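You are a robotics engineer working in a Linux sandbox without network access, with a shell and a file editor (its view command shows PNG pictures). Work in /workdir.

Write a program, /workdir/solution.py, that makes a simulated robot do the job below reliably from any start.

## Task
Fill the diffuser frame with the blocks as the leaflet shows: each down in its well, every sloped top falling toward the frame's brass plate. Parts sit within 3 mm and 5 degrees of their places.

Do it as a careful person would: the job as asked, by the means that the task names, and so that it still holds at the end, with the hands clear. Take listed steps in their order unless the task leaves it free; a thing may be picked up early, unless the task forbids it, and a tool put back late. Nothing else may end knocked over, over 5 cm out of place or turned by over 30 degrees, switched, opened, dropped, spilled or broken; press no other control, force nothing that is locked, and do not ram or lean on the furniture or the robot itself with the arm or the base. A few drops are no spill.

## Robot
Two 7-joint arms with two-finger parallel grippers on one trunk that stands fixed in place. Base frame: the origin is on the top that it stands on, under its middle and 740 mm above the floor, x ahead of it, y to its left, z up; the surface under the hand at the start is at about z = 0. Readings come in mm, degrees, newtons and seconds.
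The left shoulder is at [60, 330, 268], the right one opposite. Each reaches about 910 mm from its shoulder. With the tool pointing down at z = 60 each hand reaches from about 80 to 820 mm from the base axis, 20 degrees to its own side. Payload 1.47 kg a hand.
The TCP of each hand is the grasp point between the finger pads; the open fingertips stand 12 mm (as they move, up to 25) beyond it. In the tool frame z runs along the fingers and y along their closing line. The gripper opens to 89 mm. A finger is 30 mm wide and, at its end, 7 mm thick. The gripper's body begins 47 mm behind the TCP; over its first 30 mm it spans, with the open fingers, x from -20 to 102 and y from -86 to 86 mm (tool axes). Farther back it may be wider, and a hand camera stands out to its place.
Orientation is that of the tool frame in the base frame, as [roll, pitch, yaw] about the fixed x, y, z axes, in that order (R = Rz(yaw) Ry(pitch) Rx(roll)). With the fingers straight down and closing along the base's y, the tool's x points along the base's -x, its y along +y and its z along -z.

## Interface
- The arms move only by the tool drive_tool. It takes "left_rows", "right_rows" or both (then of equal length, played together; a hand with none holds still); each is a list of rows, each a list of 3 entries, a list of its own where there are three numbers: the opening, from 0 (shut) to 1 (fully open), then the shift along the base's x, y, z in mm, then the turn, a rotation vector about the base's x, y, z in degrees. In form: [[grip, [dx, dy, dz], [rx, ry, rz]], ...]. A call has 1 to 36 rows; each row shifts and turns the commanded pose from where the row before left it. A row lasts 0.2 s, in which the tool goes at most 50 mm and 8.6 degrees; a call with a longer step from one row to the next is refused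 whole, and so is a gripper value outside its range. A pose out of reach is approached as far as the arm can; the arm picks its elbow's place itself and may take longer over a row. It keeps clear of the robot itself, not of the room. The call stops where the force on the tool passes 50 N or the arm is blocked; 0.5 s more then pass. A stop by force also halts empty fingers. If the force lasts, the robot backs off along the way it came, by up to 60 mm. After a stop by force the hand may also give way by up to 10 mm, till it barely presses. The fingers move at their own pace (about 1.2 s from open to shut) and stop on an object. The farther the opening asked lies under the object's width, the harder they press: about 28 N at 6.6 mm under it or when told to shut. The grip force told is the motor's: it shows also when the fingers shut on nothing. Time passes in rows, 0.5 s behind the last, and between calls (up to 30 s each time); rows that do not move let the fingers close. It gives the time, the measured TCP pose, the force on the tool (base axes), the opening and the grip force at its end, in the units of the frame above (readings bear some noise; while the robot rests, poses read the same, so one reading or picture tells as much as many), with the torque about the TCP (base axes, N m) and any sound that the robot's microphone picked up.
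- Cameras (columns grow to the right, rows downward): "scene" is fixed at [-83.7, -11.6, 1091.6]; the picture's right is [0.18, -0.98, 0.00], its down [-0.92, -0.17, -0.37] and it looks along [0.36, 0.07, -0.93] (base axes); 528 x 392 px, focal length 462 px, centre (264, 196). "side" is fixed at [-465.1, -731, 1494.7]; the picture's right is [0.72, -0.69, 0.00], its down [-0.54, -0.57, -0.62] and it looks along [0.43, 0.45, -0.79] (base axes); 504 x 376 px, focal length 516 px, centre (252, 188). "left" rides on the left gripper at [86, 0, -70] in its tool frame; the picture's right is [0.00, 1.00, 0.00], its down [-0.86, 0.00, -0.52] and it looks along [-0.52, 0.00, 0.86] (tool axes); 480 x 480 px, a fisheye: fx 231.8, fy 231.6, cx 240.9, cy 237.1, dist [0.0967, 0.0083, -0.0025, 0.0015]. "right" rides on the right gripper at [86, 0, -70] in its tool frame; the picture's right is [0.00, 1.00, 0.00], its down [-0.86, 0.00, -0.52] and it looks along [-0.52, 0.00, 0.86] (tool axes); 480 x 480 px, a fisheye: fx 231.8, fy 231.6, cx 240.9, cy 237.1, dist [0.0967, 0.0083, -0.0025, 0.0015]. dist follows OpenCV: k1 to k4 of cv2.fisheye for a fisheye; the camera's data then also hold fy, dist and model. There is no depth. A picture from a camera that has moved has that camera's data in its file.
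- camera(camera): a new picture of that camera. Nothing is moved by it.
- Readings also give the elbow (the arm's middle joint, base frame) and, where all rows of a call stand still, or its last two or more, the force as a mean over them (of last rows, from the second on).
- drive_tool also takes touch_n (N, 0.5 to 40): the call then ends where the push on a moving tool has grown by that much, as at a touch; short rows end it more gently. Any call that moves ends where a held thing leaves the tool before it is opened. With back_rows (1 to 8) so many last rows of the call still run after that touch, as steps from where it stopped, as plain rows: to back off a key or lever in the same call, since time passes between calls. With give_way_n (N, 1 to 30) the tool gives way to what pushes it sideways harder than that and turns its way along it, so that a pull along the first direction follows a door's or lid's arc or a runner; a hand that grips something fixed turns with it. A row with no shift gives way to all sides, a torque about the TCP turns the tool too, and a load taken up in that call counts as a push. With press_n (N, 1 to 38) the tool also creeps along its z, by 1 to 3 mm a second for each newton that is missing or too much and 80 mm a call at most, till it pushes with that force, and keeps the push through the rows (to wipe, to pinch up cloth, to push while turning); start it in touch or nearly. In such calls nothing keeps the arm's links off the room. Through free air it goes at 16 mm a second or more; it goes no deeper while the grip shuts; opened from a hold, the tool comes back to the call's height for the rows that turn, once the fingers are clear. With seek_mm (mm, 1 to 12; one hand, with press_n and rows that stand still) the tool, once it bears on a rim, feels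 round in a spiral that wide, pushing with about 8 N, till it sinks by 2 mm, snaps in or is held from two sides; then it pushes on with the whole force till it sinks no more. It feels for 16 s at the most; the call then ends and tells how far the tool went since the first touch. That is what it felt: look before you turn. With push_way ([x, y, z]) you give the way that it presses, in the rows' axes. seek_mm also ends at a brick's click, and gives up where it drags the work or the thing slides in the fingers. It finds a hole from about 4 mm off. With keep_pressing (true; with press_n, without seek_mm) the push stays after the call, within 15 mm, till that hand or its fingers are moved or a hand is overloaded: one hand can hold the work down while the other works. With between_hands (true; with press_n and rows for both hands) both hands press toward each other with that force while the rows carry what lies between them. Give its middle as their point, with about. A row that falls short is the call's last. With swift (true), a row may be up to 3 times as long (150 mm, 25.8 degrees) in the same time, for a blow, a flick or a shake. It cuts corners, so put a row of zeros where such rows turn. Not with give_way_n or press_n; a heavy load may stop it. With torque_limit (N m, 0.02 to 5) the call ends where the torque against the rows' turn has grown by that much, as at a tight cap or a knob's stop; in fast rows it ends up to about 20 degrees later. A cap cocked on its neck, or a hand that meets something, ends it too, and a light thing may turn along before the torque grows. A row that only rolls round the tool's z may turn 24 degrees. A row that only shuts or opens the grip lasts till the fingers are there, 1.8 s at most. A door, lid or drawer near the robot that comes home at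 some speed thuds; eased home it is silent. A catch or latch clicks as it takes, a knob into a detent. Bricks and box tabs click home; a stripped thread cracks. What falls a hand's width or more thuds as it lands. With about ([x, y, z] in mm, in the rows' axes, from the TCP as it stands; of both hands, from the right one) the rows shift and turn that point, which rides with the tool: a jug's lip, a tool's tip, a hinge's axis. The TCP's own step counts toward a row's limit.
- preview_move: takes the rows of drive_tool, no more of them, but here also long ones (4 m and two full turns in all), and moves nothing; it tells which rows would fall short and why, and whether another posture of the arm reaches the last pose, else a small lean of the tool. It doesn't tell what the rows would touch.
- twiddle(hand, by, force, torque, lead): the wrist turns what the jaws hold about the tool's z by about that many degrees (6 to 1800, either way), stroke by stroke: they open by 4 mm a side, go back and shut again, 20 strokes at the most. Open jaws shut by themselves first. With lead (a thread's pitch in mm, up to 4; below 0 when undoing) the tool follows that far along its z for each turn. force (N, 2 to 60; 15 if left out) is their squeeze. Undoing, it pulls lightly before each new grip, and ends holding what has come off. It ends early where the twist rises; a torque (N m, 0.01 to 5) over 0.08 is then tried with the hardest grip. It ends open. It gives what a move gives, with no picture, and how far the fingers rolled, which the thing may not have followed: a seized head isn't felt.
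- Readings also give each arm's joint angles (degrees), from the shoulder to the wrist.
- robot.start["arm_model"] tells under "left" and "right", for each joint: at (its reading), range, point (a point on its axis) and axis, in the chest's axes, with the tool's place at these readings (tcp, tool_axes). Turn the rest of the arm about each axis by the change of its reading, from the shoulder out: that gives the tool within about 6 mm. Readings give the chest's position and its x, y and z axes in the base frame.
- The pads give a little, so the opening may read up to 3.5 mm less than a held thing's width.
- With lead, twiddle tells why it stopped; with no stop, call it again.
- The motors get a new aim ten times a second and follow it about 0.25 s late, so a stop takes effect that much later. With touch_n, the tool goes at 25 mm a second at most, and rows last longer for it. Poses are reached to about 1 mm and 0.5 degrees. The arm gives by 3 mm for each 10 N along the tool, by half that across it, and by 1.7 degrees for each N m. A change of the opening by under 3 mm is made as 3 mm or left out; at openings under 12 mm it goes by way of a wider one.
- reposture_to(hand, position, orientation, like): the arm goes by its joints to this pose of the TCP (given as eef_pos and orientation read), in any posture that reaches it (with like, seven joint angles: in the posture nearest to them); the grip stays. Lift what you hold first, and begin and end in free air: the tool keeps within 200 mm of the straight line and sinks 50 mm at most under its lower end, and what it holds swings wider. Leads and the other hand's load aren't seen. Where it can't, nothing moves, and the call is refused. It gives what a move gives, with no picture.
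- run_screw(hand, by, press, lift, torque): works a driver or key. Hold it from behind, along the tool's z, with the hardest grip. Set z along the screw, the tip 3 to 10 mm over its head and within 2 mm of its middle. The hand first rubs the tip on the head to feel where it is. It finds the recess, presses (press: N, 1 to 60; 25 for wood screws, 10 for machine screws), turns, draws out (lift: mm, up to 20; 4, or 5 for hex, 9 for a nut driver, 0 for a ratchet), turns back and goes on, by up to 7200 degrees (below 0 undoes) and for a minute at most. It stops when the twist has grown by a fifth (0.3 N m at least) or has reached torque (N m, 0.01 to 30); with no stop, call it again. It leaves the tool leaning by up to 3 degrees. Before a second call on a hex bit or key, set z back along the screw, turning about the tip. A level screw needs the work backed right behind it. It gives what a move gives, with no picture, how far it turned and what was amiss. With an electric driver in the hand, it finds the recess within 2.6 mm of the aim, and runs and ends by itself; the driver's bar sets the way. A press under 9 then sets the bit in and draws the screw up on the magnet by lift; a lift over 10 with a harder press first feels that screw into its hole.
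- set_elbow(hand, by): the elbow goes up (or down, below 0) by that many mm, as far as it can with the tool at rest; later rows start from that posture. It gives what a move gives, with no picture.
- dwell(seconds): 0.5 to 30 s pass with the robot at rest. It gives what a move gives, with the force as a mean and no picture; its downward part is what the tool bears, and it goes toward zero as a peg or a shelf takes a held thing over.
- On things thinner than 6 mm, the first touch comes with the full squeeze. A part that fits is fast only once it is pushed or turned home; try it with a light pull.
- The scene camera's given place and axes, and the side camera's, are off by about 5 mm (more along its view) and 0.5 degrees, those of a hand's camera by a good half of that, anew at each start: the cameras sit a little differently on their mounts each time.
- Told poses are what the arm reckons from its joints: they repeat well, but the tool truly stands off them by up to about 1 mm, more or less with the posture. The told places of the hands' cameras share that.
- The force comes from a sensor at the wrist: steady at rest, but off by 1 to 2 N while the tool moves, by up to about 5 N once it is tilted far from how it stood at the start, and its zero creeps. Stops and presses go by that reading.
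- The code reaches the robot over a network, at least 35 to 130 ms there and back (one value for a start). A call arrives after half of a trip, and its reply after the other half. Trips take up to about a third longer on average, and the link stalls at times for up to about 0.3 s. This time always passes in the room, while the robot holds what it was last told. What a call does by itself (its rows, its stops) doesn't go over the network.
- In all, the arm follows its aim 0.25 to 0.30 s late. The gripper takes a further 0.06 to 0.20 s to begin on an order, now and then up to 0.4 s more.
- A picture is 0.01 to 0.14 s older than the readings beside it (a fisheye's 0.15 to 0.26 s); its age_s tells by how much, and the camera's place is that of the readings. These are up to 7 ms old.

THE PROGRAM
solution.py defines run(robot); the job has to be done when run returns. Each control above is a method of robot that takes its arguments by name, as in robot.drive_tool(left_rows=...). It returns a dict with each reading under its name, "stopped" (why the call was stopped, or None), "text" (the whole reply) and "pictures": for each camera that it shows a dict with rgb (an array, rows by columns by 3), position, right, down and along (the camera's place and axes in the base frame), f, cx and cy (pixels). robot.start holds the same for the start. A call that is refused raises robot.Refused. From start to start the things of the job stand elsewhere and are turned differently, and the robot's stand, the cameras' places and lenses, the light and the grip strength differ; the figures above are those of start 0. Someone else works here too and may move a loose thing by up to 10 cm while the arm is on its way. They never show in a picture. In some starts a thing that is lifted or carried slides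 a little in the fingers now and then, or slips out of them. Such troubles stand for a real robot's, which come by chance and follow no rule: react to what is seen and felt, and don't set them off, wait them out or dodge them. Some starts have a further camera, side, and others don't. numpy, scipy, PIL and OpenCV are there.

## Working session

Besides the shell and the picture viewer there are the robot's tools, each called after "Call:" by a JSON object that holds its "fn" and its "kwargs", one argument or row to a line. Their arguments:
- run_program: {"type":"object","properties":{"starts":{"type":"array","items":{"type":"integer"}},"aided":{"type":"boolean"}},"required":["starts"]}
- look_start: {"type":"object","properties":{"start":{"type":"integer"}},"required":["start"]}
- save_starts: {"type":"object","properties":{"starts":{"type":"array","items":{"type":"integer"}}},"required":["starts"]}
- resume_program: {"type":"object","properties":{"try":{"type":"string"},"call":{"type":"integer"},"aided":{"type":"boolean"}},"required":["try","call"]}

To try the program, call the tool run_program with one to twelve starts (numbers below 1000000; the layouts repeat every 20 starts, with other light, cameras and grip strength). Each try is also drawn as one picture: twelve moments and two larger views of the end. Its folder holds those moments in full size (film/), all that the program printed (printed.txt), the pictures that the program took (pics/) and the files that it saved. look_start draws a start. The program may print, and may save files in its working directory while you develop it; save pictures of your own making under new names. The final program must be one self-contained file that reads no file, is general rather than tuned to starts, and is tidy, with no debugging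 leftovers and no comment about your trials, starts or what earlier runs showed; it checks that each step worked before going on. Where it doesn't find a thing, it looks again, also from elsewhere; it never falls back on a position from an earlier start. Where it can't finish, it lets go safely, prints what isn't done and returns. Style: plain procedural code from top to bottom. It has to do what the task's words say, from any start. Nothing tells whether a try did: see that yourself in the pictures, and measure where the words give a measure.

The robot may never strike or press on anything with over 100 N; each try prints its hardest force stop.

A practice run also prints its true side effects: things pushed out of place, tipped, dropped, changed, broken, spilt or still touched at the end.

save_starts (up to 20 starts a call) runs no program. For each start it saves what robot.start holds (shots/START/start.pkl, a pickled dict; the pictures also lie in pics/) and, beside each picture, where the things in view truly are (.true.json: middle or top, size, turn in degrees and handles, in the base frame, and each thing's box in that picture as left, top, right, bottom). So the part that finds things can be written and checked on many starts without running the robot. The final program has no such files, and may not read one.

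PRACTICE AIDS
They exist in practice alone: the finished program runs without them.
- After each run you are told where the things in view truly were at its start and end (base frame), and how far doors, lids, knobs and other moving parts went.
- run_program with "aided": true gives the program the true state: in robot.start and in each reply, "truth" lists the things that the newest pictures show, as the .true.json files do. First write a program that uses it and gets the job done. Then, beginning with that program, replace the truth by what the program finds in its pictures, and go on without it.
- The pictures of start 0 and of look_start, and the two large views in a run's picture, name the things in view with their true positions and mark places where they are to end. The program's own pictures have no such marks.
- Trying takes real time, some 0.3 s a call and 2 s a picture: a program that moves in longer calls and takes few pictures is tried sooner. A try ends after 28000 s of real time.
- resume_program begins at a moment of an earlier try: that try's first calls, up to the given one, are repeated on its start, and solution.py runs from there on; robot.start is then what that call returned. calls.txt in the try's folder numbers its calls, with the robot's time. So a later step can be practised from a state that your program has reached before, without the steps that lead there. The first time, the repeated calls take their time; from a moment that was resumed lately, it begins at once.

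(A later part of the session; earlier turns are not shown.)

```bash
cd /workdir; cat > show_starts.py <<'E'
import pickle, json, numpy as np, cv2
from PIL import Image
ims=[]
for s in range(20):
    st=pickle.load(open(f'shots/{s}/start.pkl','rb'))
    p=st['pictures']
    print(s, list(p), [ (c,p[c]['rgb'].shape, round(p[c]['f'])) for c in p], p['scene']['position'], st['left_eef_pos'], st['right_eef_pos'], st['chest position'])
    ims.append(cv2.resize(p['scene']['rgb'],(528,392)))
for k in range(0,20,10):
    pass
for k in range(0,20,4):
    Image.fromarray(np.vstack([np.hstack(ims[k:k+2]),np.hstack(ims[k+2:k+4])])).resize((1584,1176),Image.LANCZOS).save(f'pics/scenes{k}.png')
E
python3 show_starts.py
python3 - <<'E'
import json,glob
for s in range(20):
    th={}
    for f in glob.glob(f'/workdir/shots/{s}/pics/*.true.json'):
        for t in json.load(open(f))['things']:
            th[tuple(t['centre'])]=t
    print('start',s,len(th))
    for t in sorted(th.values(),key=lambda t:(t['name'],t['size'][2])):
        print('   ',t['name'][9:],t['centre'],t['size'],t['yaw'],t['tilt'],t['foot_top_z'], {k:v for k,v in t.items() if k not in('name','centre','size','yaw','tilt','foot_top_z','box')} or '')
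E
```

```text
0 ['scene', 'right', 'left', 'side'] [('scene', (392, 528, 3), 462), ('right', (480, 480, 3), 232), ('left', (480, 480, 3), 232), ('side', (376, 504, 3), 516)] [ -83.7  -11.6 1091.6] [384.6, 73.3, 311.9] [447.0, -346.6, 258.9] [0.0, 0.2, 268.1]
1 ['scene', 'right', 'left', 'side'] [('scene', (392, 528, 3), 375), ('right', (480, 480, 3), 232), ('left', (480, 480, 3), 232), ('side', (376, 504, 3), 516)] [ -13.3 -186.2 1017.8] [383.4, 78.9, 314.8] [420.2, -194.0, 277.1] [-0.0, -0.0, 268.1]
2 ['scene', 'right', 'left', 'side'] [('scene', (392, 528, 3), 409), ('right', (480, 480, 3), 232), ('left', (480, 480, 3), 232), ('side', (376, 504, 3), 516)] [  29.4   15.4 1052.3] [496.2, 85.9, 351.6] [380.2, -263.0, 291.6] [-0.0, 0.1, 267.8]
3 ['scene', 'right', 'left', 'side'] [('scene', (392, 528, 3), 482), ('right', (480, 480, 3), 232), ('left', (480, 480, 3), 232), ('side', (376, 504, 3), 516)] [ -59.6  -37.6 1056.7] [378.3, 102.6, 358.8] [425.6, -263.3, 339.3] [-0.0, -0.1, 268.1]
4 ['scene', 'right', 'left', 'side'] [('scene', (392, 528, 3), 396), ('right', (480, 480, 3), 232), ('left', (480, 480, 3), 232), ('side', (376, 504, 3), 516)] [  -2.4    1.3 1050. ] [443.9, 131.4, 266.9] [380.4, -263.6, 295.2] [0.0, 0.2, 268.0]
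5 ['scene', 'right', 'left', 'side'] [('scene', (392, 528, 3), 505), ('right', (480, 480, 3), 232), ('left', (480, 480, 3), 232), ('side', (376, 504, 3), 447)] [-130.1 -282.5 1412. ] [455.6, 81.1, 271.1] [419.4, -263.7, 349.1] [-0.1, -0.0, 268.0]
6 ['scene', 'right', 'left', 'side'] [('scene', (392, 528, 3), 446), ('right', (480, 480, 3), 232), ('left', (480, 480, 3), 232), ('side', (376, 504, 3), 516)] [-117.4   59.6 1118. ] [462.0, -9.2, 332.8] [384.7, -403.9, 321.7] [0.1, -0.1, 267.8]
7 ['scene', 'right', 'left', 'side'] [('scene', (392, 528, 3), 451), ('right', (480, 480, 3), 232), ('left', (480, 480, 3), 232), ('side', (376, 504, 3), 516)] [ -60.2  -55.5 1106. ] [382.0, 86.1, 323.6] [549.2, -329.8, 215.9] [-0.0, -0.0, 268.1]
8 ['scene', 'right', 'left', 'side'] [('scene', (392, 528, 3), 509), ('right', (480, 480, 3), 232), ('left', (480, 480, 3), 232), ('side', (376, 504, 3), 516)] [ -74.4   75.6 1072.1] [390.0, -36.9, 279.6] [380.5, -392.4, 348.9] [0.0, 0.1, 267.8]
9 ['scene', 'right', 'left', 'side'] [('scene', (392, 528, 3), 388), ('right', (480, 480, 3), 232), ('left', (480, 480, 3), 232), ('side', (376, 504, 3), 402)] [ -40.9 -162.3 1090.8] [461.2, 30.4, 261.7] [462.9, -340.5, 258.1] [-0.1, 0.0, 267.9]
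10 ['scene', 'right', 'left', 'side'] [('scene', (392, 528, 3), 393), ('right', (480, 480, 3), 232), ('left', (480, 480, 3), 232), ('side', (376, 504, 3), 516)] [   8.2 -117.  1095.8] [452.8, 99.5, 276.6] [407.2, -219.6, 272.5] [-0.0, -0.1, 267.9]
11 ['scene', 'right', 'left', 'side'] [('scene', (392, 528, 3), 468), ('right', (480, 480, 3), 232), ('left', (480, 480, 3), 232), ('side', (376, 504, 3), 412)] [-109.8   -2.  1038.9] [462.9, -1.4, 262.2] [405.0, -496.8, 306.9] [-0.2, -0.1, 267.9]
12 ['scene', 'right', 'left', 'side'] [('scene', (392, 528, 3), 403), ('right', (480, 480, 3), 232), ('left', (480, 480, 3), 232), ('side', (376, 504, 3), 516)] [  -5.4  -65.6 1199.6] [461.3, 38.9, 340.5] [433.7, -422.0, 344.1] [0.2, 0.3, 267.9]
13 ['scene', 'right', 'left', 'side'] [('scene', (392, 528, 3), 393), ('right', (480, 480, 3), 232), ('left', (480, 480, 3), 232), ('side', (376, 504, 3), 516)] [ -43.1  -57.9 1024.2] [389.6, 41.4, 311.3] [392.2, -246.5, 279.0] [0.0, 0.1, 268.0]
14 ['scene', 'right', 'left', 'side'] [('scene', (392, 528, 3), 418), ('right', (480, 480, 3), 232), ('left', (480, 480, 3), 232), ('side', (376, 504, 3), 516)] [ -39.5   -9.2 1066.5] [455.6, 78.7, 253.4] [385.7, -255.8, 331.2] [-0.1, 0.1, 267.8]
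15 ['scene', 'right', 'left', 'side'] [('scene', (392, 528, 3), 412), ('right', (480, 480, 3), 232), ('left', (480, 480, 3), 232), ('side', (376, 504, 3), 516)] [ -37.3 -242.6 1124.1] [462.3, 25.1, 345.6] [478.5, -446.0, 303.3] [-0.1, -0.0, 268.1]
16 ['scene', 'right', 'left', 'side'] [('scene', (392, 528, 3), 416), ('right', (480, 480, 3), 232), ('left', (480, 480, 3), 232), ('side', (376, 504, 3), 417)] [ -48.5  -15.1 1094.7] [386.1, 66.4, 319.2] [427.6, -274.3, 352.5] [0.3, 0.2, 267.9]
17 ['scene', 'right', 'left', 'side'] [('scene', (392, 528, 3), 424), ('right', (480, 480, 3), 232), ('left', (480, 480, 3), 232), ('side', (376, 504, 3), 516)] [  84.  -105.2 1059.4] [443.3, 133.7, 285.4] [441.9, -216.0, 297.9] [0.1, -0.2, 268.1]
18 ['scene', 'right', 'left', 'side'] [('scene', (392, 528, 3), 501), ('right', (480, 480, 3), 232), ('left', (480, 480, 3), 232), ('side', (376, 504, 3), 508)] [ -53.6    8.3 1087.9] [385.6, 67.2, 305.4] [346.8, -182.1, 349.0] [0.1, 0.2, 268.0]
19 ['scene', 'right', 'left', 'side'] [('scene', (392, 528, 3), 404), ('right', (480, 480, 3), 232), ('left', (480, 480, 3), 232), ('side', (376, 504, 3), 516)] [  85.   -66.5 1133. ] [462.5, 17.5, 354.8] [665.1, -330.1, 216.3] [0.0, 0.0, 268.1]
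start 0 16
    block [274.0, -93.0, 31.0] [40.0, 40.0, 46.0] -94.0 0 [8.0, 54.0] 
    block [369.0, 297.0, 31.0] [40.0, 40.0, 46.0] -175.0 0 [8.0, 54.0] 
    block [274.0, 382.0, 31.0] [40.0, 40.0, 46.0] -93.0 0 [8.0, 54.0] 
    block [274.0, 297.0, 31.0] [40.0, 40.0, 46.0] -174.0 0 [8.0, 54.0] 
    block [369.0, -93.0, 31.0] [40.0, 40.0, 46.0] -180.0 0 [8.0, 54.0] 
    block [369.0, 382.0, 44.0] [40.0, 40.0, 71.0] 89.0 0 [8.0, 79.0] 
    block [369.0, -263.0, 44.0] [40.0, 40.0, 71.0] -90.0 0 [8.0, 79.0] 
    block [464.0, -93.0, 44.0] [40.0, 40.0, 71.0] 2.0 0 [8.0, 79.0] 
    block [249.0, 577.0, 20.0] [40.0, 40.0, 71.0] 6.0 90 [0.0, 40.0] 
    block [369.0, -178.0, 56.0] [40.0, 40.0, 96.0] 6.0 0 [8.0, 104.0] 
    block [464.0, -178.0, 56.0] [40.0, 40.0, 96.0] -177.0 0 [8.0, 104.0] 
    block [369.0, 467.0, 56.0] [40.0, 40.0, 96.0] -94.0 0 [8.0, 104.0] 
    block [245.0, -308.0, 69.0] [40.0, 40.0, 121.0] 31.0 0 [8.0, 129.0] 
    block [464.0, 382.0, 69.0] [40.0, 40.0, 121.0] -6.0 0 [8.0, 129.0] 
    block [137.0, -149.0, 20.0] [40.0, 40.0, 121.0] 174.0 90 [0.0, 40.0] 
    frame [378.0, 102.0, 22.0] [254.0, 165.0, 28.0] -90.0 0 [8.0, 36.0] 
start 1 16
    block [224.0, -93.0, 31.0] [40.0, 40.0, 46.0] -94.0 0 [8.0, 54.0] 
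    block [319.0, 297.0, 31.0] [40.0, 40.0, 46.0] -175.0 0 [8.0, 54.0] 
    block [224.0, 382.0, 31.0] [40.0, 40.0, 46.0] -93.0 0 [8.0, 54.0] 
    block [224.0, 297.0, 31.0] [40.0, 40.0, 46.0] -174.0 0 [8.0, 54.0] 
    block [319.0, -93.0, 31.0] [40.0, 40.0, 46.0] -180.0 0 [8.0, 54.0] 
    block [319.0, 382.0, 44.0] [40.0, 40.0, 71.0] 89.0 0 [8.0, 79.0] 
    block [319.0, -263.0, 44.0] [40.0, 40.0, 71.0] -90.0 0 [8.0, 79.0] 
    block [402.0, -73.0, 44.0] [40.0, 40.0, 71.0] -51.0 0 [8.0, 79.0] 
    block [121.0, 446.0, 20.0] [40.0, 40.0, 71.0] 37.0 90 [0.0, 40.0] 
    block [319.0, -178.0, 56.0] [40.0, 40.0, 96.0] 6.0 0 [8.0, 104.0] 
    block [414.0, -178.0, 56.0] [40.0, 40.0, 96.0] -177.0 0 [8.0, 104.0] 
    block [319.0, 467.0, 56.0] [40.0, 40.0, 96.0] -94.0 0 [8.0, 104.0] 
    block [76.0, -95.0, 61.0] [40.0, 40.0, 121.0] 61.0 0 [0.0, 121.0] 
    block [414.0, 382.0, 69.0] [40.0, 40.0, 121.0] -6.0 0 [8.0, 129.0] 
    block [88.0, -196.0, 61.0] [40.0, 40.0, 121.0] -163.0 0 [0.0, 121.0] 
    frame [328.0, 102.0, 22.0] [254.0, 165.0, 28.0] -90.0 0 [8.0, 36.0] 
start 2 16
    block [274.0, -143.0, 31.0] [40.0, 40.0, 46.0] -94.0 0 [8.0, 54.0] 
    block [369.0, 247.0, 31.0] [40.0, 40.0, 46.0] -175.0 0 [8.0, 54.0] 
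    block [274.0, 332.0, 31.0] [40.0, 40.0, 46.0] -93.0 0 [8.0, 54.0] 
    block [274.0, 247.0, 31.0] [40.0, 40.0, 46.0] -174.0 0 [8.0, 54.0] 
    block [369.0, -143.0, 31.0] [40.0, 40.0, 46.0] -180.0 0 [8.0, 54.0] 
    block [369.0, 332.0, 44.0] [40.0, 40.0, 71.0] 89.0 0 [8.0, 79.0] 
    block [369.0, -313.0, 44.0] [40.0, 40.0, 71.0] -90.0 0 [8.0, 79.0] 
    block [446.0, -124.0, 44.0] [40.0, 40.0, 71.0] 146.0 0 [8.0, 79.0] 
    block [232.0, 423.0, 44.0] [40.0, 40.0, 71.0] -109.0 0 [8.0, 79.0] 
    block [369.0, -228.0, 56.0] [40.0, 40.0, 96.0] 6.0 0 [8.0, 104.0] 
    block [464.0, -228.0, 56.0] [40.0, 40.0, 96.0] -177.0 0 [8.0, 104.0] 
    block [369.0, 417.0, 56.0] [40.0, 40.0, 96.0] -94.0 0 [8.0, 104.0] 
    block [110.0, -154.0, 20.0] [40.0, 40.0, 121.0] -88.0 90 [0.0, 40.0] 
    block [464.0, 332.0, 69.0] [40.0, 40.0, 121.0] -6.0 0 [8.0, 129.0] 
    block [253.0, -217.0, 69.0] [40.0, 40.0, 121.0] 47.0 0 [8.0, 129.0] 
    leaflet [624.0, 52.0, 133.0] [420.0, 193.0, 265.0] -90.0 0 [0.0, 265.0] 
start 3 16
    block [274.0, -93.0, 31.0] [40.0, 40.0, 46.0] -94.0 0 [8.0, 54.0] 
    block [369.0, 297.0, 31.0] [40.0, 40.0, 46.0] -175.0 0 [8.0, 54.0] 
    block [274.0, 382.0, 31.0] [40.0, 40.0, 46.0] -93.0 0 [8.0, 54.0] 
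    block [274.0, 297.0, 31.0] [40.0, 40.0, 46.0] -174.0 0 [8.0, 54.0] 
    block [369.0, -93.0, 31.0] [40.0, 40.0, 46.0] -180.0 0 [8.0, 54.0] 
    block [369.0, 382.0, 44.0] [40.0, 40.0, 71.0] 89.0 0 [8.0, 79.0] 
    block [172.0, -40.0, 20.0] [40.0, 40.0, 71.0] -69.0 90 [0.0, 40.0] 
    block [462.0, -72.0, 44.0] [40.0, 40.0, 71.0] -172.0 0 [8.0, 79.0] 
    block [229.0, 479.0, 44.0] [40.0, 40.0, 71.0] 84.0 0 [8.0, 79.0] 
    block [369.0, -178.0, 56.0] [40.0, 40.0, 96.0] 6.0 0 [8.0, 104.0] 
    block [464.0, -178.0, 56.0] [40.0, 40.0, 96.0] -177.0 0 [8.0, 104.0] 
    block [369.0, 467.0, 56.0] [40.0, 40.0, 96.0] -94.0 0 [8.0, 104.0] 
    block [238.0, -296.0, 69.0] [40.0, 40.0, 121.0] -69.0 0 [8.0, 129.0] 
    block [464.0, 382.0, 69.0] [40.0, 40.0, 121.0] -6.0 0 [8.0, 129.0] 
    block [136.0, -225.0, 20.0] [40.0, 40.0, 121.0] 105.0 90 [0.0, 40.0] 
    frame [378.0, 102.0, 22.0] [254.0, 165.0, 28.0] -90.0 0 [8.0, 36.0] 
start 4 16
    block [224.0, -93.0, 31.0] [40.0, 40.0, 46.0] -94.0 0 [8.0, 54.0] 
    block [319.0, 297.0, 31.0] [40.0, 40.0, 46.0] -175.0 0 [8.0, 54.0] 
    block [224.0, 382.0, 31.0] [40.0, 40.0, 46.0] -93.0 0 [8.0, 54.0] 
    block [224.0, 297.0, 31.0] [40.0, 40.0, 46.0] -174.0 0 [8.0, 54.0] 
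    block [319.0, -93.0, 31.0] [40.0, 40.0, 46.0] -180.0 0 [8.0, 54.0] 
    block [319.0, 382.0, 44.0] [40.0, 40.0, 71.0] 89.0 0 [8.0, 79.0] 
    block [319.0, -263.0, 44.0] [40.0, 40.0, 71.0] -90.0 0 [8.0, 79.0] 
    block [414.0, -93.0, 44.0] [40.0, 40.0, 71.0] 2.0 0 [8.0, 79.0] 
    block [182.0, 474.0, 44.0] [40.0, 40.0, 71.0] -77.0 0 [8.0, 79.0] 
    block [319.0, -178.0, 56.0] [40.0, 40.0, 96.0] 6.0 0 [8.0, 104.0] 
    block [414.0, -178.0, 56.0] [40.0, 40.0, 96.0] -177.0 0 [8.0, 104.0] 
    block [319.0, 467.0, 56.0] [40.0, 40.0, 96.0] -94.0 0 [8.0, 104.0] 
    block [167.0, -197.0, 69.0] [40.0, 40.0, 121.0] -48.0 0 [8.0, 129.0] 
    block [414.0, 382.0, 69.0] [40.0, 40.0, 121.0] -6.0 0 [8.0, 129.0] 
    block [224.0, -263.0, 69.0] [40.0, 40.0, 121.0] 173.0 0 [8.0, 129.0] 
    leaflet [574.0, 102.0, 133.0] [420.0, 193.0, 265.0] -90.0 0 [0.0, 265.0] 
start 5 16
    block [224.0, -93.0, 31.0] [40.0, 40.0, 46.0] -94.0 0 [8.0, 54.0] 
    block [319.0, 297.0, 31.0] [40.0, 40.0, 46.0] -175.0 0 [8.0, 54.0] 
    block [224.0, 382.0, 31.0] [40.0, 40.0, 46.0] -93.0 0 [8.0, 54.0] 
    block [224.0, 297.0, 31.0] [40.0, 40.0, 46.0] -174.0 0 [8.0, 54.0] 
    block [319.0, -93.0, 31.0] [40.0, 40.0, 46.0] -180.0 0 [8.0, 54.0] 
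    block [319.0, 382.0, 44.0] [40.0, 40.0, 71.0] 89.0 0 [8.0, 79.0] 
    block [319.0, -263.0, 44.0] [40.0, 40.0, 71.0] -90.0 0 [8.0, 79.0] 
    block [414.0, -93.0, 44.0] [40.0, 40.0, 71.0] 2.0 0 [8.0, 79.0] 
    block [124.0, 438.0, 20.0] [40.0, 40.0, 71.0] -64.0 90 [0.0, 40.0] 
    block [319.0, -178.0, 56.0] [40.0, 40.0, 96.0] 6.0 0 [8.0, 104.0] 
    block [414.0, -178.0, 56.0] [40.0, 40.0, 96.0] -177.0 0 [8.0, 104.0] 
    block [154.0, 584.0, 20.0] [40.0, 40.0, 96.0] -153.0 90 [0.0, 40.0] 
    block [77.0, -204.0, 61.0] [40.0, 40.0, 121.0] -112.0 0 [0.0, 121.0] 
    block [414.0, 382.0, 69.0] [40.0, 40.0, 121.0] -6.0 0 [8.0, 129.0] 
    block [85.0, -155.0, 20.0] [40.0, 40.0, 121.0] 147.0 90 [0.0, 40.0] 
    leaflet [584.0, 133.0, 133.0] [420.0, 193.0, 265.0] -90.0 0 [0.0, 265.0] 
start 6 16
    block [274.0, -243.0, 31.0] [40.0, 40.0, 46.0] -94.0 0 [8.0, 54.0] 
    block [369.0, 147.0, 31.0] [40.0, 40.0, 46.0] -175.0 0 [8.0, 54.0] 
    block [274.0, 232.0, 31.0] [40.0, 40.0, 46.0] -93.0 0 [8.0, 54.0] 
    block [274.0, 147.0, 31.0] [40.0, 40.0, 46.0] -174.0 0 [8.0, 54.0] 
    block [369.0, -243.0, 31.0] [40.0, 40.0, 46.0] -180.0 0 [8.0, 54.0] 
    block [369.0, 232.0, 44.0] [40.0, 40.0, 71.0] 89.0 0 [8.0, 79.0] 
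    block [369.0, -413.0, 44.0] [40.0, 40.0, 71.0] -90.0 0 [8.0, 79.0] 
    block [464.0, -243.0, 44.0] [40.0, 40.0, 71.0] 2.0 0 [8.0, 79.0] 
    block [264.0, 395.0, 39.0] [40.0, 40.0, 71.0] 71.0 18 [0.0, 79.0] 
    block [369.0, -328.0, 56.0] [40.0, 40.0, 96.0] 6.0 0 [8.0, 104.0] 
    block [464.0, -328.0, 56.0] [40.0, 40.0, 96.0] -177.0 0 [8.0, 104.0] 
    block [369.0, 317.0, 56.0] [40.0, 40.0, 96.0] -94.0 0 [8.0, 104.0] 
    block [162.0, -460.0, 61.0] [40.0, 40.0, 121.0] -16.0 0 [0.0, 121.0] 
    block [464.0, 232.0, 69.0] [40.0, 40.0, 121.0] -6.0 0 [8.0, 129.0] 
    block [148.0, -248.0, 20.0] [40.0, 40.0, 121.0] 51.0 90 [0.0, 40.0] 
    leaflet [624.0, -48.0, 133.0] [420.0, 193.0, 265.0] -90.0 0 [0.0, 265.0] 
start 7 16
    block [224.0, -93.0, 31.0] [40.0, 40.0, 46.0] -94.0 0 [8.0, 54.0] 
    block [319.0, 297.0, 31.0] [40.0, 40.0, 46.0] -175.0 0 [8.0, 54.0] 
    block [224.0, 382.0, 31.0] [40.0, 40.0, 46.0] -93.0 0 [8.0, 54.0] 
    block [224.0, 297.0, 31.0] [40.0, 40.0, 46.0] -174.0 0 [8.0, 54.0] 
    block [319.0, -93.0, 31.0] [40.0, 40.0, 46.0] -180.0 0 [8.0, 54.0] 
    block [168.0, 339.0, 44.0] [40.0, 40.0, 71.0] -10.0 0 [8.0, 79.0] 
    block [319.0, -263.0, 44.0] [40.0, 40.0, 71.0] -90.0 0 [8.0, 79.0] 
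    block [414.0, -93.0, 44.0] [40.0, 40.0, 71.0] 2.0 0 [8.0, 79.0] 
    block [185.0, 518.0, 44.0] [40.0, 40.0, 71.0] 65.0 0 [8.0, 79.0] 
    block [319.0, -178.0, 56.0] [40.0, 40.0, 96.0] 6.0 0 [8.0, 104.0] 
    block [414.0, -178.0, 56.0] [40.0, 40.0, 96.0] -177.0 0 [8.0, 104.0] 
    block [319.0, 467.0, 56.0] [40.0, 40.0, 96.0] -94.0 0 [8.0, 104.0] 
    block [181.0, -161.0, 69.0] [40.0, 40.0, 121.0] 125.0 0 [8.0, 129.0] 
    block [414.0, 382.0, 69.0] [40.0, 40.0, 121.0] -6.0 0 [8.0, 129.0] 
    block [222.0, -349.0, 61.0] [40.0, 40.0, 121.0] 165.0 0 [0.0, 121.0] 
    leaflet [574.0, 102.0, 133.0] [420.0, 193.0, 265.0] -90.0 0 [0.0, 265.0] 
start 8 16
    block [274.0, -243.0, 31.0] [40.0, 40.0, 46.0] -94.0 0 [8.0, 54.0] 
    block [369.0, 147.0, 31.0] [40.0, 40.0, 46.0] -175.0 0 [8.0, 54.0] 
    block [274.0, 232.0, 31.0] [40.0, 40.0, 46.0] -93.0 0 [8.0, 54.0] 
    block [274.0, 147.0, 31.0] [40.0, 40.0, 46.0] -174.0 0 [8.0, 54.0] 
    block [369.0, -243.0, 31.0] [40.0, 40.0, 46.0] -180.0 0 [8.0, 54.0] 
    block [369.0, 232.0, 44.0] [40.0, 40.0, 71.0] 89.0 0 [8.0, 79.0] 
    block [369.0, -413.0, 44.0] [40.0, 40.0, 71.0] -90.0 0 [8.0, 79.0] 
    block [441.0, -230.0, 44.0] [40.0, 40.0, 71.0] -131.0 0 [8.0, 79.0] 
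    block [267.0, 424.0, 20.0] [40.0, 40.0, 71.0] 176.0 90 [0.0, 40.0] 
    block [369.0, -328.0, 56.0] [40.0, 40.0, 96.0] 6.0 0 [8.0, 104.0] 
    block [464.0, -328.0, 56.0] [40.0, 40.0, 96.0] -177.0 0 [8.0, 104.0] 
    block [222.0, 317.0, 56.0] [40.0, 40.0, 96.0] 120.0 0 [8.0, 104.0] 
    block [234.0, -388.0, 69.0] [40.0, 40.0, 121.0] -95.0 0 [8.0, 129.0] 
    block [464.0, 232.0, 69.0] [40.0, 40.0, 121.0] -6.0 0 [8.0, 129.0] 
    block [144.0, -452.0, 61.0] [40.0, 40.0, 121.0] -112.0 0 [0.0, 121.0] 
    frame [378.0, -48.0, 22.0] [254.0, 165.0, 28.0] -90.0 0 [8.0, 36.0] 
start 9 16
    block [224.0, -93.0, 31.0] [40.0, 40.0, 46.0] -94.0 0 [8.0, 54.0] 
    block [319.0, 297.0, 31.0] [40.0, 40.0, 46.0] -175.0 0 [8.0, 54.0] 
    block [224.0, 382.0, 31.0] [40.0, 40.0, 46.0] -93.0 0 [8.0, 54.0] 
    block [224.0, 297.0, 31.0] [40.0, 40.0, 46.0] -174.0 0 [8.0, 54.0] 
    block [319.0, -93.0, 31.0] [40.0, 40.0, 46.0] -180.0 0 [8.0, 54.0] 
    block [319.0, 382.0, 44.0] [40.0, 40.0, 71.0] 89.0 0 [8.0, 79.0] 
    block [122.0, -2.0, 20.0] [40.0, 40.0, 71.0] -118.0 90 [0.0, 40.0] 
    block [431.0, -70.0, 44.0] [40.0, 40.0, 71.0] -70.0 0 [8.0, 79.0] 
    block [168.0, 515.0, 44.0] [40.0, 40.0, 71.0] 92.0 0 [8.0, 79.0] 
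    block [319.0, -178.0, 56.0] [40.0, 40.0, 96.0] 6.0 0 [8.0, 104.0] 
    block [414.0, -178.0, 56.0] [40.0, 40.0, 96.0] -177.0 0 [8.0, 104.0] 
    block [319.0, 467.0, 56.0] [40.0, 40.0, 96.0] -94.0 0 [8.0, 104.0] 
    block [74.0, -207.0, 20.0] [40.0, 40.0, 121.0] 6.0 90 [0.0, 40.0] 
    block [414.0, 382.0, 69.0] [40.0, 40.0, 121.0] -6.0 0 [8.0, 129.0] 
    block [283.0, -351.0, 61.0] [40.0, 40.0, 121.0] 167.0 0 [0.0, 121.0] 
    leaflet [574.0, 102.0, 133.0] [420.0, 193.0, 265.0] -90.0 0 [0.0, 265.0] 
start 10 16
    block [224.0, -93.0, 31.0] [40.0, 40.0, 46.0] -94.0 0 [8.0, 54.0] 
    block [319.0, 297.0, 31.0] [40.0, 40.0, 46.0] -175.0 0 [8.0, 54.0] 
    block [224.0, 382.0, 31.0] [40.0, 40.0, 46.0] -93.0 0 [8.0, 54.0] 
    block [224.0, 297.0, 31.0] [40.0, 40.0, 46.0] -174.0 0 [8.0, 54.0] 
    block [319.0, -93.0, 31.0] [40.0, 40.0, 46.0] -180.0 0 [8.0, 54.0] 
    block [319.0, 382.0, 44.0] [40.0, 40.0, 71.0] 89.0 0 [8.0, 79.0] 
    block [319.0, -263.0, 44.0] [40.0, 40.0, 71.0] -90.0 0 [8.0, 79.0] 
    block [414.0, -93.0, 44.0] [40.0, 40.0, 71.0] 2.0 0 [8.0, 79.0] 
    block [112.0, 465.0, 20.0] [40.0, 40.0, 71.0] -88.0 90 [0.0, 40.0] 
    block [319.0, -178.0, 56.0] [40.0, 40.0, 96.0] 6.0 0 [8.0, 104.0] 
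    block [414.0, -178.0, 56.0] [40.0, 40.0, 96.0] -177.0 0 [8.0, 104.0] 
    block [213.0, 578.0, 20.0] [40.0, 40.0, 96.0] -29.0 90 [0.0, 40.0] 
    block [113.0, -124.0, 61.0] [40.0, 40.0, 121.0] -156.0 0 [0.0, 121.0] 
    block [414.0, 382.0, 69.0] [40.0, 40.0, 121.0] -6.0 0 [8.0, 129.0] 
    block [203.0, -307.0, 69.0] [40.0, 40.0, 121.0] 120.0 0 [8.0, 129.0] 
    leaflet [574.0, 102.0, 133.0] [420.0, 193.0, 265.0] -90.0 0 [0.0, 265.0] 
start 11 16
    block [274.0, -243.0, 31.0] [40.0, 40.0, 46.0] -94.0 0 [8.0, 54.0] 
    block [369.0, 147.0, 31.0] [40.0, 40.0, 46.0] -175.0 0 [8.0, 54.0] 
    block [274.0, 232.0, 31.0] [40.0, 40.0, 46.0] -93.0 0 [8.0, 54.0] 
    block [274.0, 147.0, 31.0] [40.0, 40.0, 46.0] -174.0 0 [8.0, 54.0] 
    block [369.0, -243.0, 31.0] [40.0, 40.0, 46.0] -180.0 0 [8.0, 54.0] 
    block [369.0, 232.0, 44.0] [40.0, 40.0, 71.0] 89.0 0 [8.0, 79.0] 
    block [369.0, -413.0, 44.0] [40.0, 40.0, 71.0] -90.0 0 [8.0, 79.0] 
    block [476.0, -215.0, 44.0] [40.0, 40.0, 71.0] -20.0 0 [8.0, 79.0] 
    block [150.0, 226.0, 20.0] [40.0, 40.0, 71.0] 86.0 90 [0.0, 40.0] 
    block [369.0, -328.0, 56.0] [40.0, 40.0, 96.0] 6.0 0 [8.0, 104.0] 
    block [464.0, -328.0, 56.0] [40.0, 40.0, 96.0] -177.0 0 [8.0, 104.0] 
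    block [255.0, 361.0, 56.0] [40.0, 40.0, 96.0] -118.0 0 [8.0, 104.0] 
    block [221.0, -345.0, 69.0] [40.0, 40.0, 121.0] 17.0 0 [8.0, 129.0] 
    block [464.0, 232.0, 69.0] [40.0, 40.0, 121.0] -6.0 0 [8.0, 129.0] 
    block [131.0, -487.0, 61.0] [40.0, 40.0, 121.0] -26.0 0 [0.0, 121.0] 
    leaflet [631.0, -37.0, 133.0] [420.0, 193.0, 265.0] -89.0 0 [0.0, 265.0] 
start 12 16
    block [224.0, -143.0, 31.0] [40.0, 40.0, 46.0] -94.0 0 [8.0, 54.0] 
    block [319.0, 247.0, 31.0] [40.0, 40.0, 46.0] -175.0 0 [8.0, 54.0] 
    block [224.0, 332.0, 31.0] [40.0, 40.0, 46.0] -93.0 0 [8.0, 54.0] 
    block [224.0, 247.0, 31.0] [40.0, 40.0, 46.0] -174.0 0 [8.0, 54.0] 
    block [319.0, -143.0, 31.0] [40.0, 40.0, 46.0] -180.0 0 [8.0, 54.0] 
    block [192.0, 394.0, 44.0] [40.0, 40.0, 71.0] 173.0 0 [8.0, 79.0] 
    block [319.0, -313.0, 44.0] [40.0, 40.0, 71.0] -90.0 0 [8.0, 79.0] 
    block [420.0, -129.0, 44.0] [40.0, 40.0, 71.0] -52.0 0 [8.0, 79.0] 
    block [195.0, 462.0, 44.0] [40.0, 40.0, 71.0] -54.0 0 [8.0, 79.0] 
    block [319.0, -228.0, 56.0] [40.0, 40.0, 96.0] 6.0 0 [8.0, 104.0] 
    block [104.0, -91.0, 20.0] [40.0, 40.0, 96.0] 59.0 90 [0.0, 40.0] 
    block [319.0, 417.0, 56.0] [40.0, 40.0, 96.0] -94.0 0 [8.0, 104.0] 
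    block [13.0, -227.0, 61.0] [40.0, 40.0, 121.0] -139.0 0 [0.0, 121.0] 
    block [414.0, 332.0, 69.0] [40.0, 40.0, 121.0] -6.0 0 [8.0, 129.0] 
    block [87.0, -147.0, 20.0] [40.0, 40.0, 121.0] 38.0 90 [0.0, 40.0] 
    leaflet [582.0, 45.0, 133.0] [420.0, 193.0, 265.0] -90.0 0 [0.0, 265.0] 
start 13 16
    block [224.0, -93.0, 31.0] [40.0, 40.0, 46.0] -94.0 0 [8.0, 54.0] 
    block [319.0, 297.0, 31.0] [40.0, 40.0, 46.0] -175.0 0 [8.0, 54.0] 
    block [224.0, 382.0, 31.0] [40.0, 40.0, 46.0] -93.0 0 [8.0, 54.0] 
    block [224.0, 297.0, 31.0] [40.0, 40.0, 46.0] -174.0 0 [8.0, 54.0] 
    block [319.0, -93.0, 31.0] [40.0, 40.0, 46.0] -180.0 0 [8.0, 54.0] 
    block [319.0, 382.0, 44.0] [40.0, 40.0, 71.0] 89.0 0 [8.0, 79.0] 
    block [319.0, -263.0, 44.0] [40.0, 40.0, 71.0] -90.0 0 [8.0, 79.0] 
    block [425.0, -76.0, 44.0] [40.0, 40.0, 71.0] 73.0 0 [8.0, 79.0] 
    block [195.0, 452.0, 44.0] [40.0, 40.0, 71.0] -172.0 0 [8.0, 79.0] 
    block [188.0, -32.0, 56.0] [40.0, 40.0, 96.0] -84.0 0 [8.0, 104.0] 
    block [414.0, -178.0, 56.0] [40.0, 40.0, 96.0] -177.0 0 [8.0, 104.0] 
    block [319.0, 467.0, 56.0] [40.0, 40.0, 96.0] -94.0 0 [8.0, 104.0] 
    block [83.0, -173.0, 20.0] [40.0, 40.0, 121.0] 67.0 90 [0.0, 40.0] 
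    block [414.0, 382.0, 69.0] [40.0, 40.0, 121.0] -6.0 0 [8.0, 129.0] 
    block [224.0, -263.0, 69.0] [40.0, 40.0, 121.0] 173.0 0 [8.0, 129.0] 
    leaflet [574.0, 102.0, 133.0] [420.0, 193.0, 265.0] -90.0 0 [0.0, 265.0] 
start 14 16
    block [224.0, -93.0, 31.0] [40.0, 40.0, 46.0] -94.0 0 [8.0, 54.0] 
    block [319.0, 297.0, 31.0] [40.0, 40.0, 46.0] -175.0 0 [8.0, 54.0] 
    block [224.0, 382.0, 31.0] [40.0, 40.0, 46.0] -93.0 0 [8.0, 54.0] 
    block [224.0, 297.0, 31.0] [40.0, 40.0, 46.0] -174.0 0 [8.0, 54.0] 
    block [319.0, -93.0, 31.0] [40.0, 40.0, 46.0] -180.0 0 [8.0, 54.0] 
    block [319.0, 382.0, 44.0] [40.0, 40.0, 71.0] 89.0 0 [8.0, 79.0] 
    block [319.0, -263.0, 44.0] [40.0, 40.0, 71.0] -90.0 0 [8.0, 79.0] 
    block [414.0, -93.0, 44.0] [40.0, 40.0, 71.0] 2.0 0 [8.0, 79.0] 
    block [224.0, 467.0, 44.0] [40.0, 40.0, 71.0] -177.0 0 [8.0, 79.0] 
    block [319.0, -178.0, 56.0] [40.0, 40.0, 96.0] 6.0 0 [8.0, 104.0] 
    block [414.0, -178.0, 56.0] [40.0, 40.0, 96.0] -177.0 0 [8.0, 104.0] 
    block [319.0, 467.0, 56.0] [40.0, 40.0, 96.0] -94.0 0 [8.0, 104.0] 
    block [188.0, -168.0, 69.0] [40.0, 40.0, 121.0] 88.0 0 [8.0, 129.0] 
    block [29.0, -221.0, 61.0] [40.0, 40.0, 121.0] 49.0 0 [0.0, 121.0] 
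    frame [328.0, 102.0, 22.0] [254.0, 165.0, 28.0] -90.0 0 [8.0, 36.0] 
    leaflet [581.0, 107.0, 133.0] [420.0, 193.0, 265.0] -90.0 0 [0.0, 265.0] 
start 15 16
    block [224.0, -93.0, 31.0] [40.0, 40.0, 46.0] -94.0 0 [8.0, 54.0] 
    block [319.0, 297.0, 31.0] [40.0, 40.0, 46.0] -175.0 0 [8.0, 54.0] 
    block [224.0, 382.0, 31.0] [40.0, 40.0, 46.0] -93.0 0 [8.0, 54.0] 
    block [224.0, 297.0, 31.0] [40.0, 40.0, 46.0] -174.0 0 [8.0, 54.0] 
    block [319.0, -93.0, 31.0] [40.0, 40.0, 46.0] -180.0 0 [8.0, 54.0] 
    block [319.0, 382.0, 44.0] [40.0, 40.0, 71.0] 89.0 0 [8.0, 79.0] 
    block [178.0, -2.0, 44.0] [40.0, 40.0, 71.0] -146.0 0 [8.0, 79.0] 
    block [405.0, -85.0, 44.0] [40.0, 40.0, 71.0] 156.0 0 [8.0, 79.0] 
    block [171.0, 502.0, 44.0] [40.0, 40.0, 71.0] 76.0 0 [8.0, 79.0] 
    block [319.0, -178.0, 56.0] [40.0, 40.0, 96.0] 6.0 0 [8.0, 104.0] 
    block [414.0, -178.0, 56.0] [40.0, 40.0, 96.0] -177.0 0 [8.0, 104.0] 
    block [319.0, 467.0, 56.0] [40.0, 40.0, 96.0] -94.0 0 [8.0, 104.0] 
    block [228.0, -351.0, 61.0] [40.0, 40.0, 121.0] 134.0 0 [0.0, 121.0] 
    block [414.0, 382.0, 69.0] [40.0, 40.0, 121.0] -6.0 0 [8.0, 129.0] 
    block [179.0, -252.0, 69.0] [40.0, 40.0, 121.0] -168.0 0 [8.0, 129.0] 
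    leaflet [580.0, 60.0, 133.0] [420.0, 193.0, 265.0] -91.0 0 [0.0, 265.0] 
start 16 16
    block [224.0, -93.0, 31.0] [40.0, 40.0, 46.0] -94.0 0 [8.0, 54.0] 
    block [319.0, 297.0, 31.0] [40.0, 40.0, 46.0] -175.0 0 [8.0, 54.0] 
    block [224.0, 382.0, 31.0] [40.0, 40.0, 46.0] -93.0 0 [8.0, 54.0] 
    block [224.0, 297.0, 31.0] [40.0, 40.0, 46.0] -174.0 0 [8.0, 54.0] 
    block [319.0, -93.0, 31.0] [40.0, 40.0, 46.0] -180.0 0 [8.0, 54.0] 
    block [193.0, 578.0, 20.0] [40.0, 40.0, 71.0] 12.0 90 [0.0, 40.0] 
    block [319.0, -263.0, 44.0] [40.0, 40.0, 71.0] -90.0 0 [8.0, 79.0] 
    block [414.0, -93.0, 44.0] [40.0, 40.0, 71.0] 2.0 0 [8.0, 79.0] 
    block [184.0, 454.0, 44.0] [40.0, 40.0, 71.0] -24.0 0 [8.0, 79.0] 
    block [319.0, -178.0, 56.0] [40.0, 40.0, 96.0] 6.0 0 [8.0, 104.0] 
    block [414.0, -178.0, 56.0] [40.0, 40.0, 96.0] -177.0 0 [8.0, 104.0] 
    block [319.0, 467.0, 56.0] [40.0, 40.0, 96.0] -94.0 0 [8.0, 104.0] 
    block [175.0, -170.0, 69.0] [40.0, 40.0, 121.0] -130.0 0 [8.0, 129.0] 
    block [414.0, 382.0, 69.0] [40.0, 40.0, 121.0] -6.0 0 [8.0, 129.0] 
    block [187.0, -305.0, 69.0] [40.0, 40.0, 121.0] 151.0 0 [8.0, 129.0] 
    leaflet [574.0, 102.0, 133.0] [420.0, 193.0, 265.0] -90.0 0 [0.0, 265.0] 
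start 17 16
    block [274.0, -93.0, 31.0] [40.0, 40.0, 46.0] -94.0 0 [8.0, 54.0] 
    block [369.0, 297.0, 31.0] [40.0, 40.0, 46.0] -175.0 0 [8.0, 54.0] 
    block [274.0, 382.0, 31.0] [40.0, 40.0, 46.0] -93.0 0 [8.0, 54.0] 
    block [274.0, 297.0, 31.0] [40.0, 40.0, 46.0] -174.0 0 [8.0, 54.0] 
    block [369.0, -93.0, 31.0] [40.0, 40.0, 46.0] -180.0 0 [8.0, 54.0] 
    block [163.0, 516.0, 20.0] [40.0, 40.0, 71.0] 112.0 90 [0.0, 40.0] 
    block [369.0, -263.0, 44.0] [40.0, 40.0, 71.0] -90.0 0 [8.0, 79.0] 
    block [461.0, -73.0, 44.0] [40.0, 40.0, 71.0] 3.0 0 [8.0, 79.0] 
    block [216.0, 449.0, 44.0] [40.0, 40.0, 71.0] 64.0 0 [8.0, 79.0] 
    block [369.0, -178.0, 56.0] [40.0, 40.0, 96.0] 6.0 0 [8.0, 104.0] 
    block [464.0, -178.0, 56.0] [40.0, 40.0, 96.0] -177.0 0 [8.0, 104.0] 
    block [369.0, 467.0, 56.0] [40.0, 40.0, 96.0] -94.0 0 [8.0, 104.0] 
    block [142.0, -103.0, 20.0] [40.0, 40.0, 121.0] 89.0 90 [0.0, 40.0] 
    block [464.0, 382.0, 69.0] [40.0, 40.0, 121.0] -6.0 0 [8.0, 129.0] 
    block [229.0, -272.0, 69.0] [40.0, 40.0, 121.0] 46.0 0 [8.0, 129.0] 
    leaflet [624.0, 102.0, 133.0] [420.0, 193.0, 265.0] -90.0 0 [0.0, 265.0] 
start 18 16
    block [224.0, -93.0, 31.0] [40.0, 40.0, 46.0] -94.0 0 [8.0, 54.0] 
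    block [319.0, 297.0, 31.0] [40.0, 40.0, 46.0] -175.0 0 [8.0, 54.0] 
    block [224.0, 382.0, 31.0] [40.0, 40.0, 46.0] -93.0 0 [8.0, 54.0] 
    block [224.0, 297.0, 31.0] [40.0, 40.0, 46.0] -174.0 0 [8.0, 54.0] 
    block [319.0, -93.0, 31.0] [40.0, 40.0, 46.0] -180.0 0 [8.0, 54.0] 
    block [319.0, 382.0, 44.0] [40.0, 40.0, 71.0] 89.0 0 [8.0, 79.0] 
    block [319.0, -263.0, 44.0] [40.0, 40.0, 71.0] -90.0 0 [8.0, 79.0] 
    block [414.0, -93.0, 44.0] [40.0, 40.0, 71.0] 2.0 0 [8.0, 79.0] 
    block [169.0, 499.0, 44.0] [40.0, 40.0, 71.0] 32.0 0 [8.0, 79.0] 
    block [319.0, -178.0, 56.0] [40.0, 40.0, 96.0] 6.0 0 [8.0, 104.0] 
    block [414.0, -178.0, 56.0] [40.0, 40.0, 96.0] -177.0 0 [8.0, 104.0] 
    block [319.0, 467.0, 56.0] [40.0, 40.0, 96.0] -94.0 0 [8.0, 104.0] 
    block [213.0, -302.0, 69.0] [40.0, 40.0, 121.0] 7.0 0 [8.0, 129.0] 
    block [414.0, 382.0, 69.0] [40.0, 40.0, 121.0] -6.0 0 [8.0, 129.0] 
    block [76.0, -85.0, 61.0] [40.0, 40.0, 121.0] -169.0 0 [0.0, 121.0] 
    leaflet [574.0, 102.0, 133.0] [420.0, 193.0, 265.0] -90.0 0 [0.0, 265.0] 
start 19 16
    block [274.0, -143.0, 31.0] [40.0, 40.0, 46.0] -94.0 0 [8.0, 54.0] 
    block [369.0, 247.0, 31.0] [40.0, 40.0, 46.0] -175.0 0 [8.0, 54.0] 
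    block [274.0, 332.0, 31.0] [40.0, 40.0, 46.0] -93.0 0 [8.0, 54.0] 
    block [274.0, 247.0, 31.0] [40.0, 40.0, 46.0] -174.0 0 [8.0, 54.0] 
    block [369.0, -143.0, 31.0] [40.0, 40.0, 46.0] -180.0 0 [8.0, 54.0] 
    block [369.0, 332.0, 44.0] [40.0, 40.0, 71.0] 89.0 0 [8.0, 79.0] 
    block [369.0, -313.0, 44.0] [40.0, 40.0, 71.0] -90.0 0 [8.0, 79.0] 
    block [454.0, -117.0, 44.0] [40.0, 40.0, 71.0] 79.0 0 [8.0, 79.0] 
    block [170.0, 430.0, 20.0] [40.0, 40.0, 71.0] -82.0 90 [0.0, 40.0] 
    block [369.0, -228.0, 56.0] [40.0, 40.0, 96.0] 6.0 0 [8.0, 104.0] 
    block [464.0, -228.0, 56.0] [40.0, 40.0, 96.0] -177.0 0 [8.0, 104.0] 
    block [369.0, 417.0, 56.0] [40.0, 40.0, 96.0] -94.0 0 [8.0, 104.0] 
    block [241.0, -354.0, 69.0] [40.0, 40.0, 121.0] 21.0 0 [8.0, 129.0] 
    block [464.0, 332.0, 69.0] [40.0, 40.0, 121.0] -6.0 0 [8.0, 129.0] 
    block [143.0, -257.0, 61.0] [40.0, 40.0, 121.0] 178.0 0 [0.0, 121.0] 
    leaflet [633.0, 149.0, 133.0] [420.0, 193.0, 265.0] -89.0 0 [0.0, 265.0] 
```

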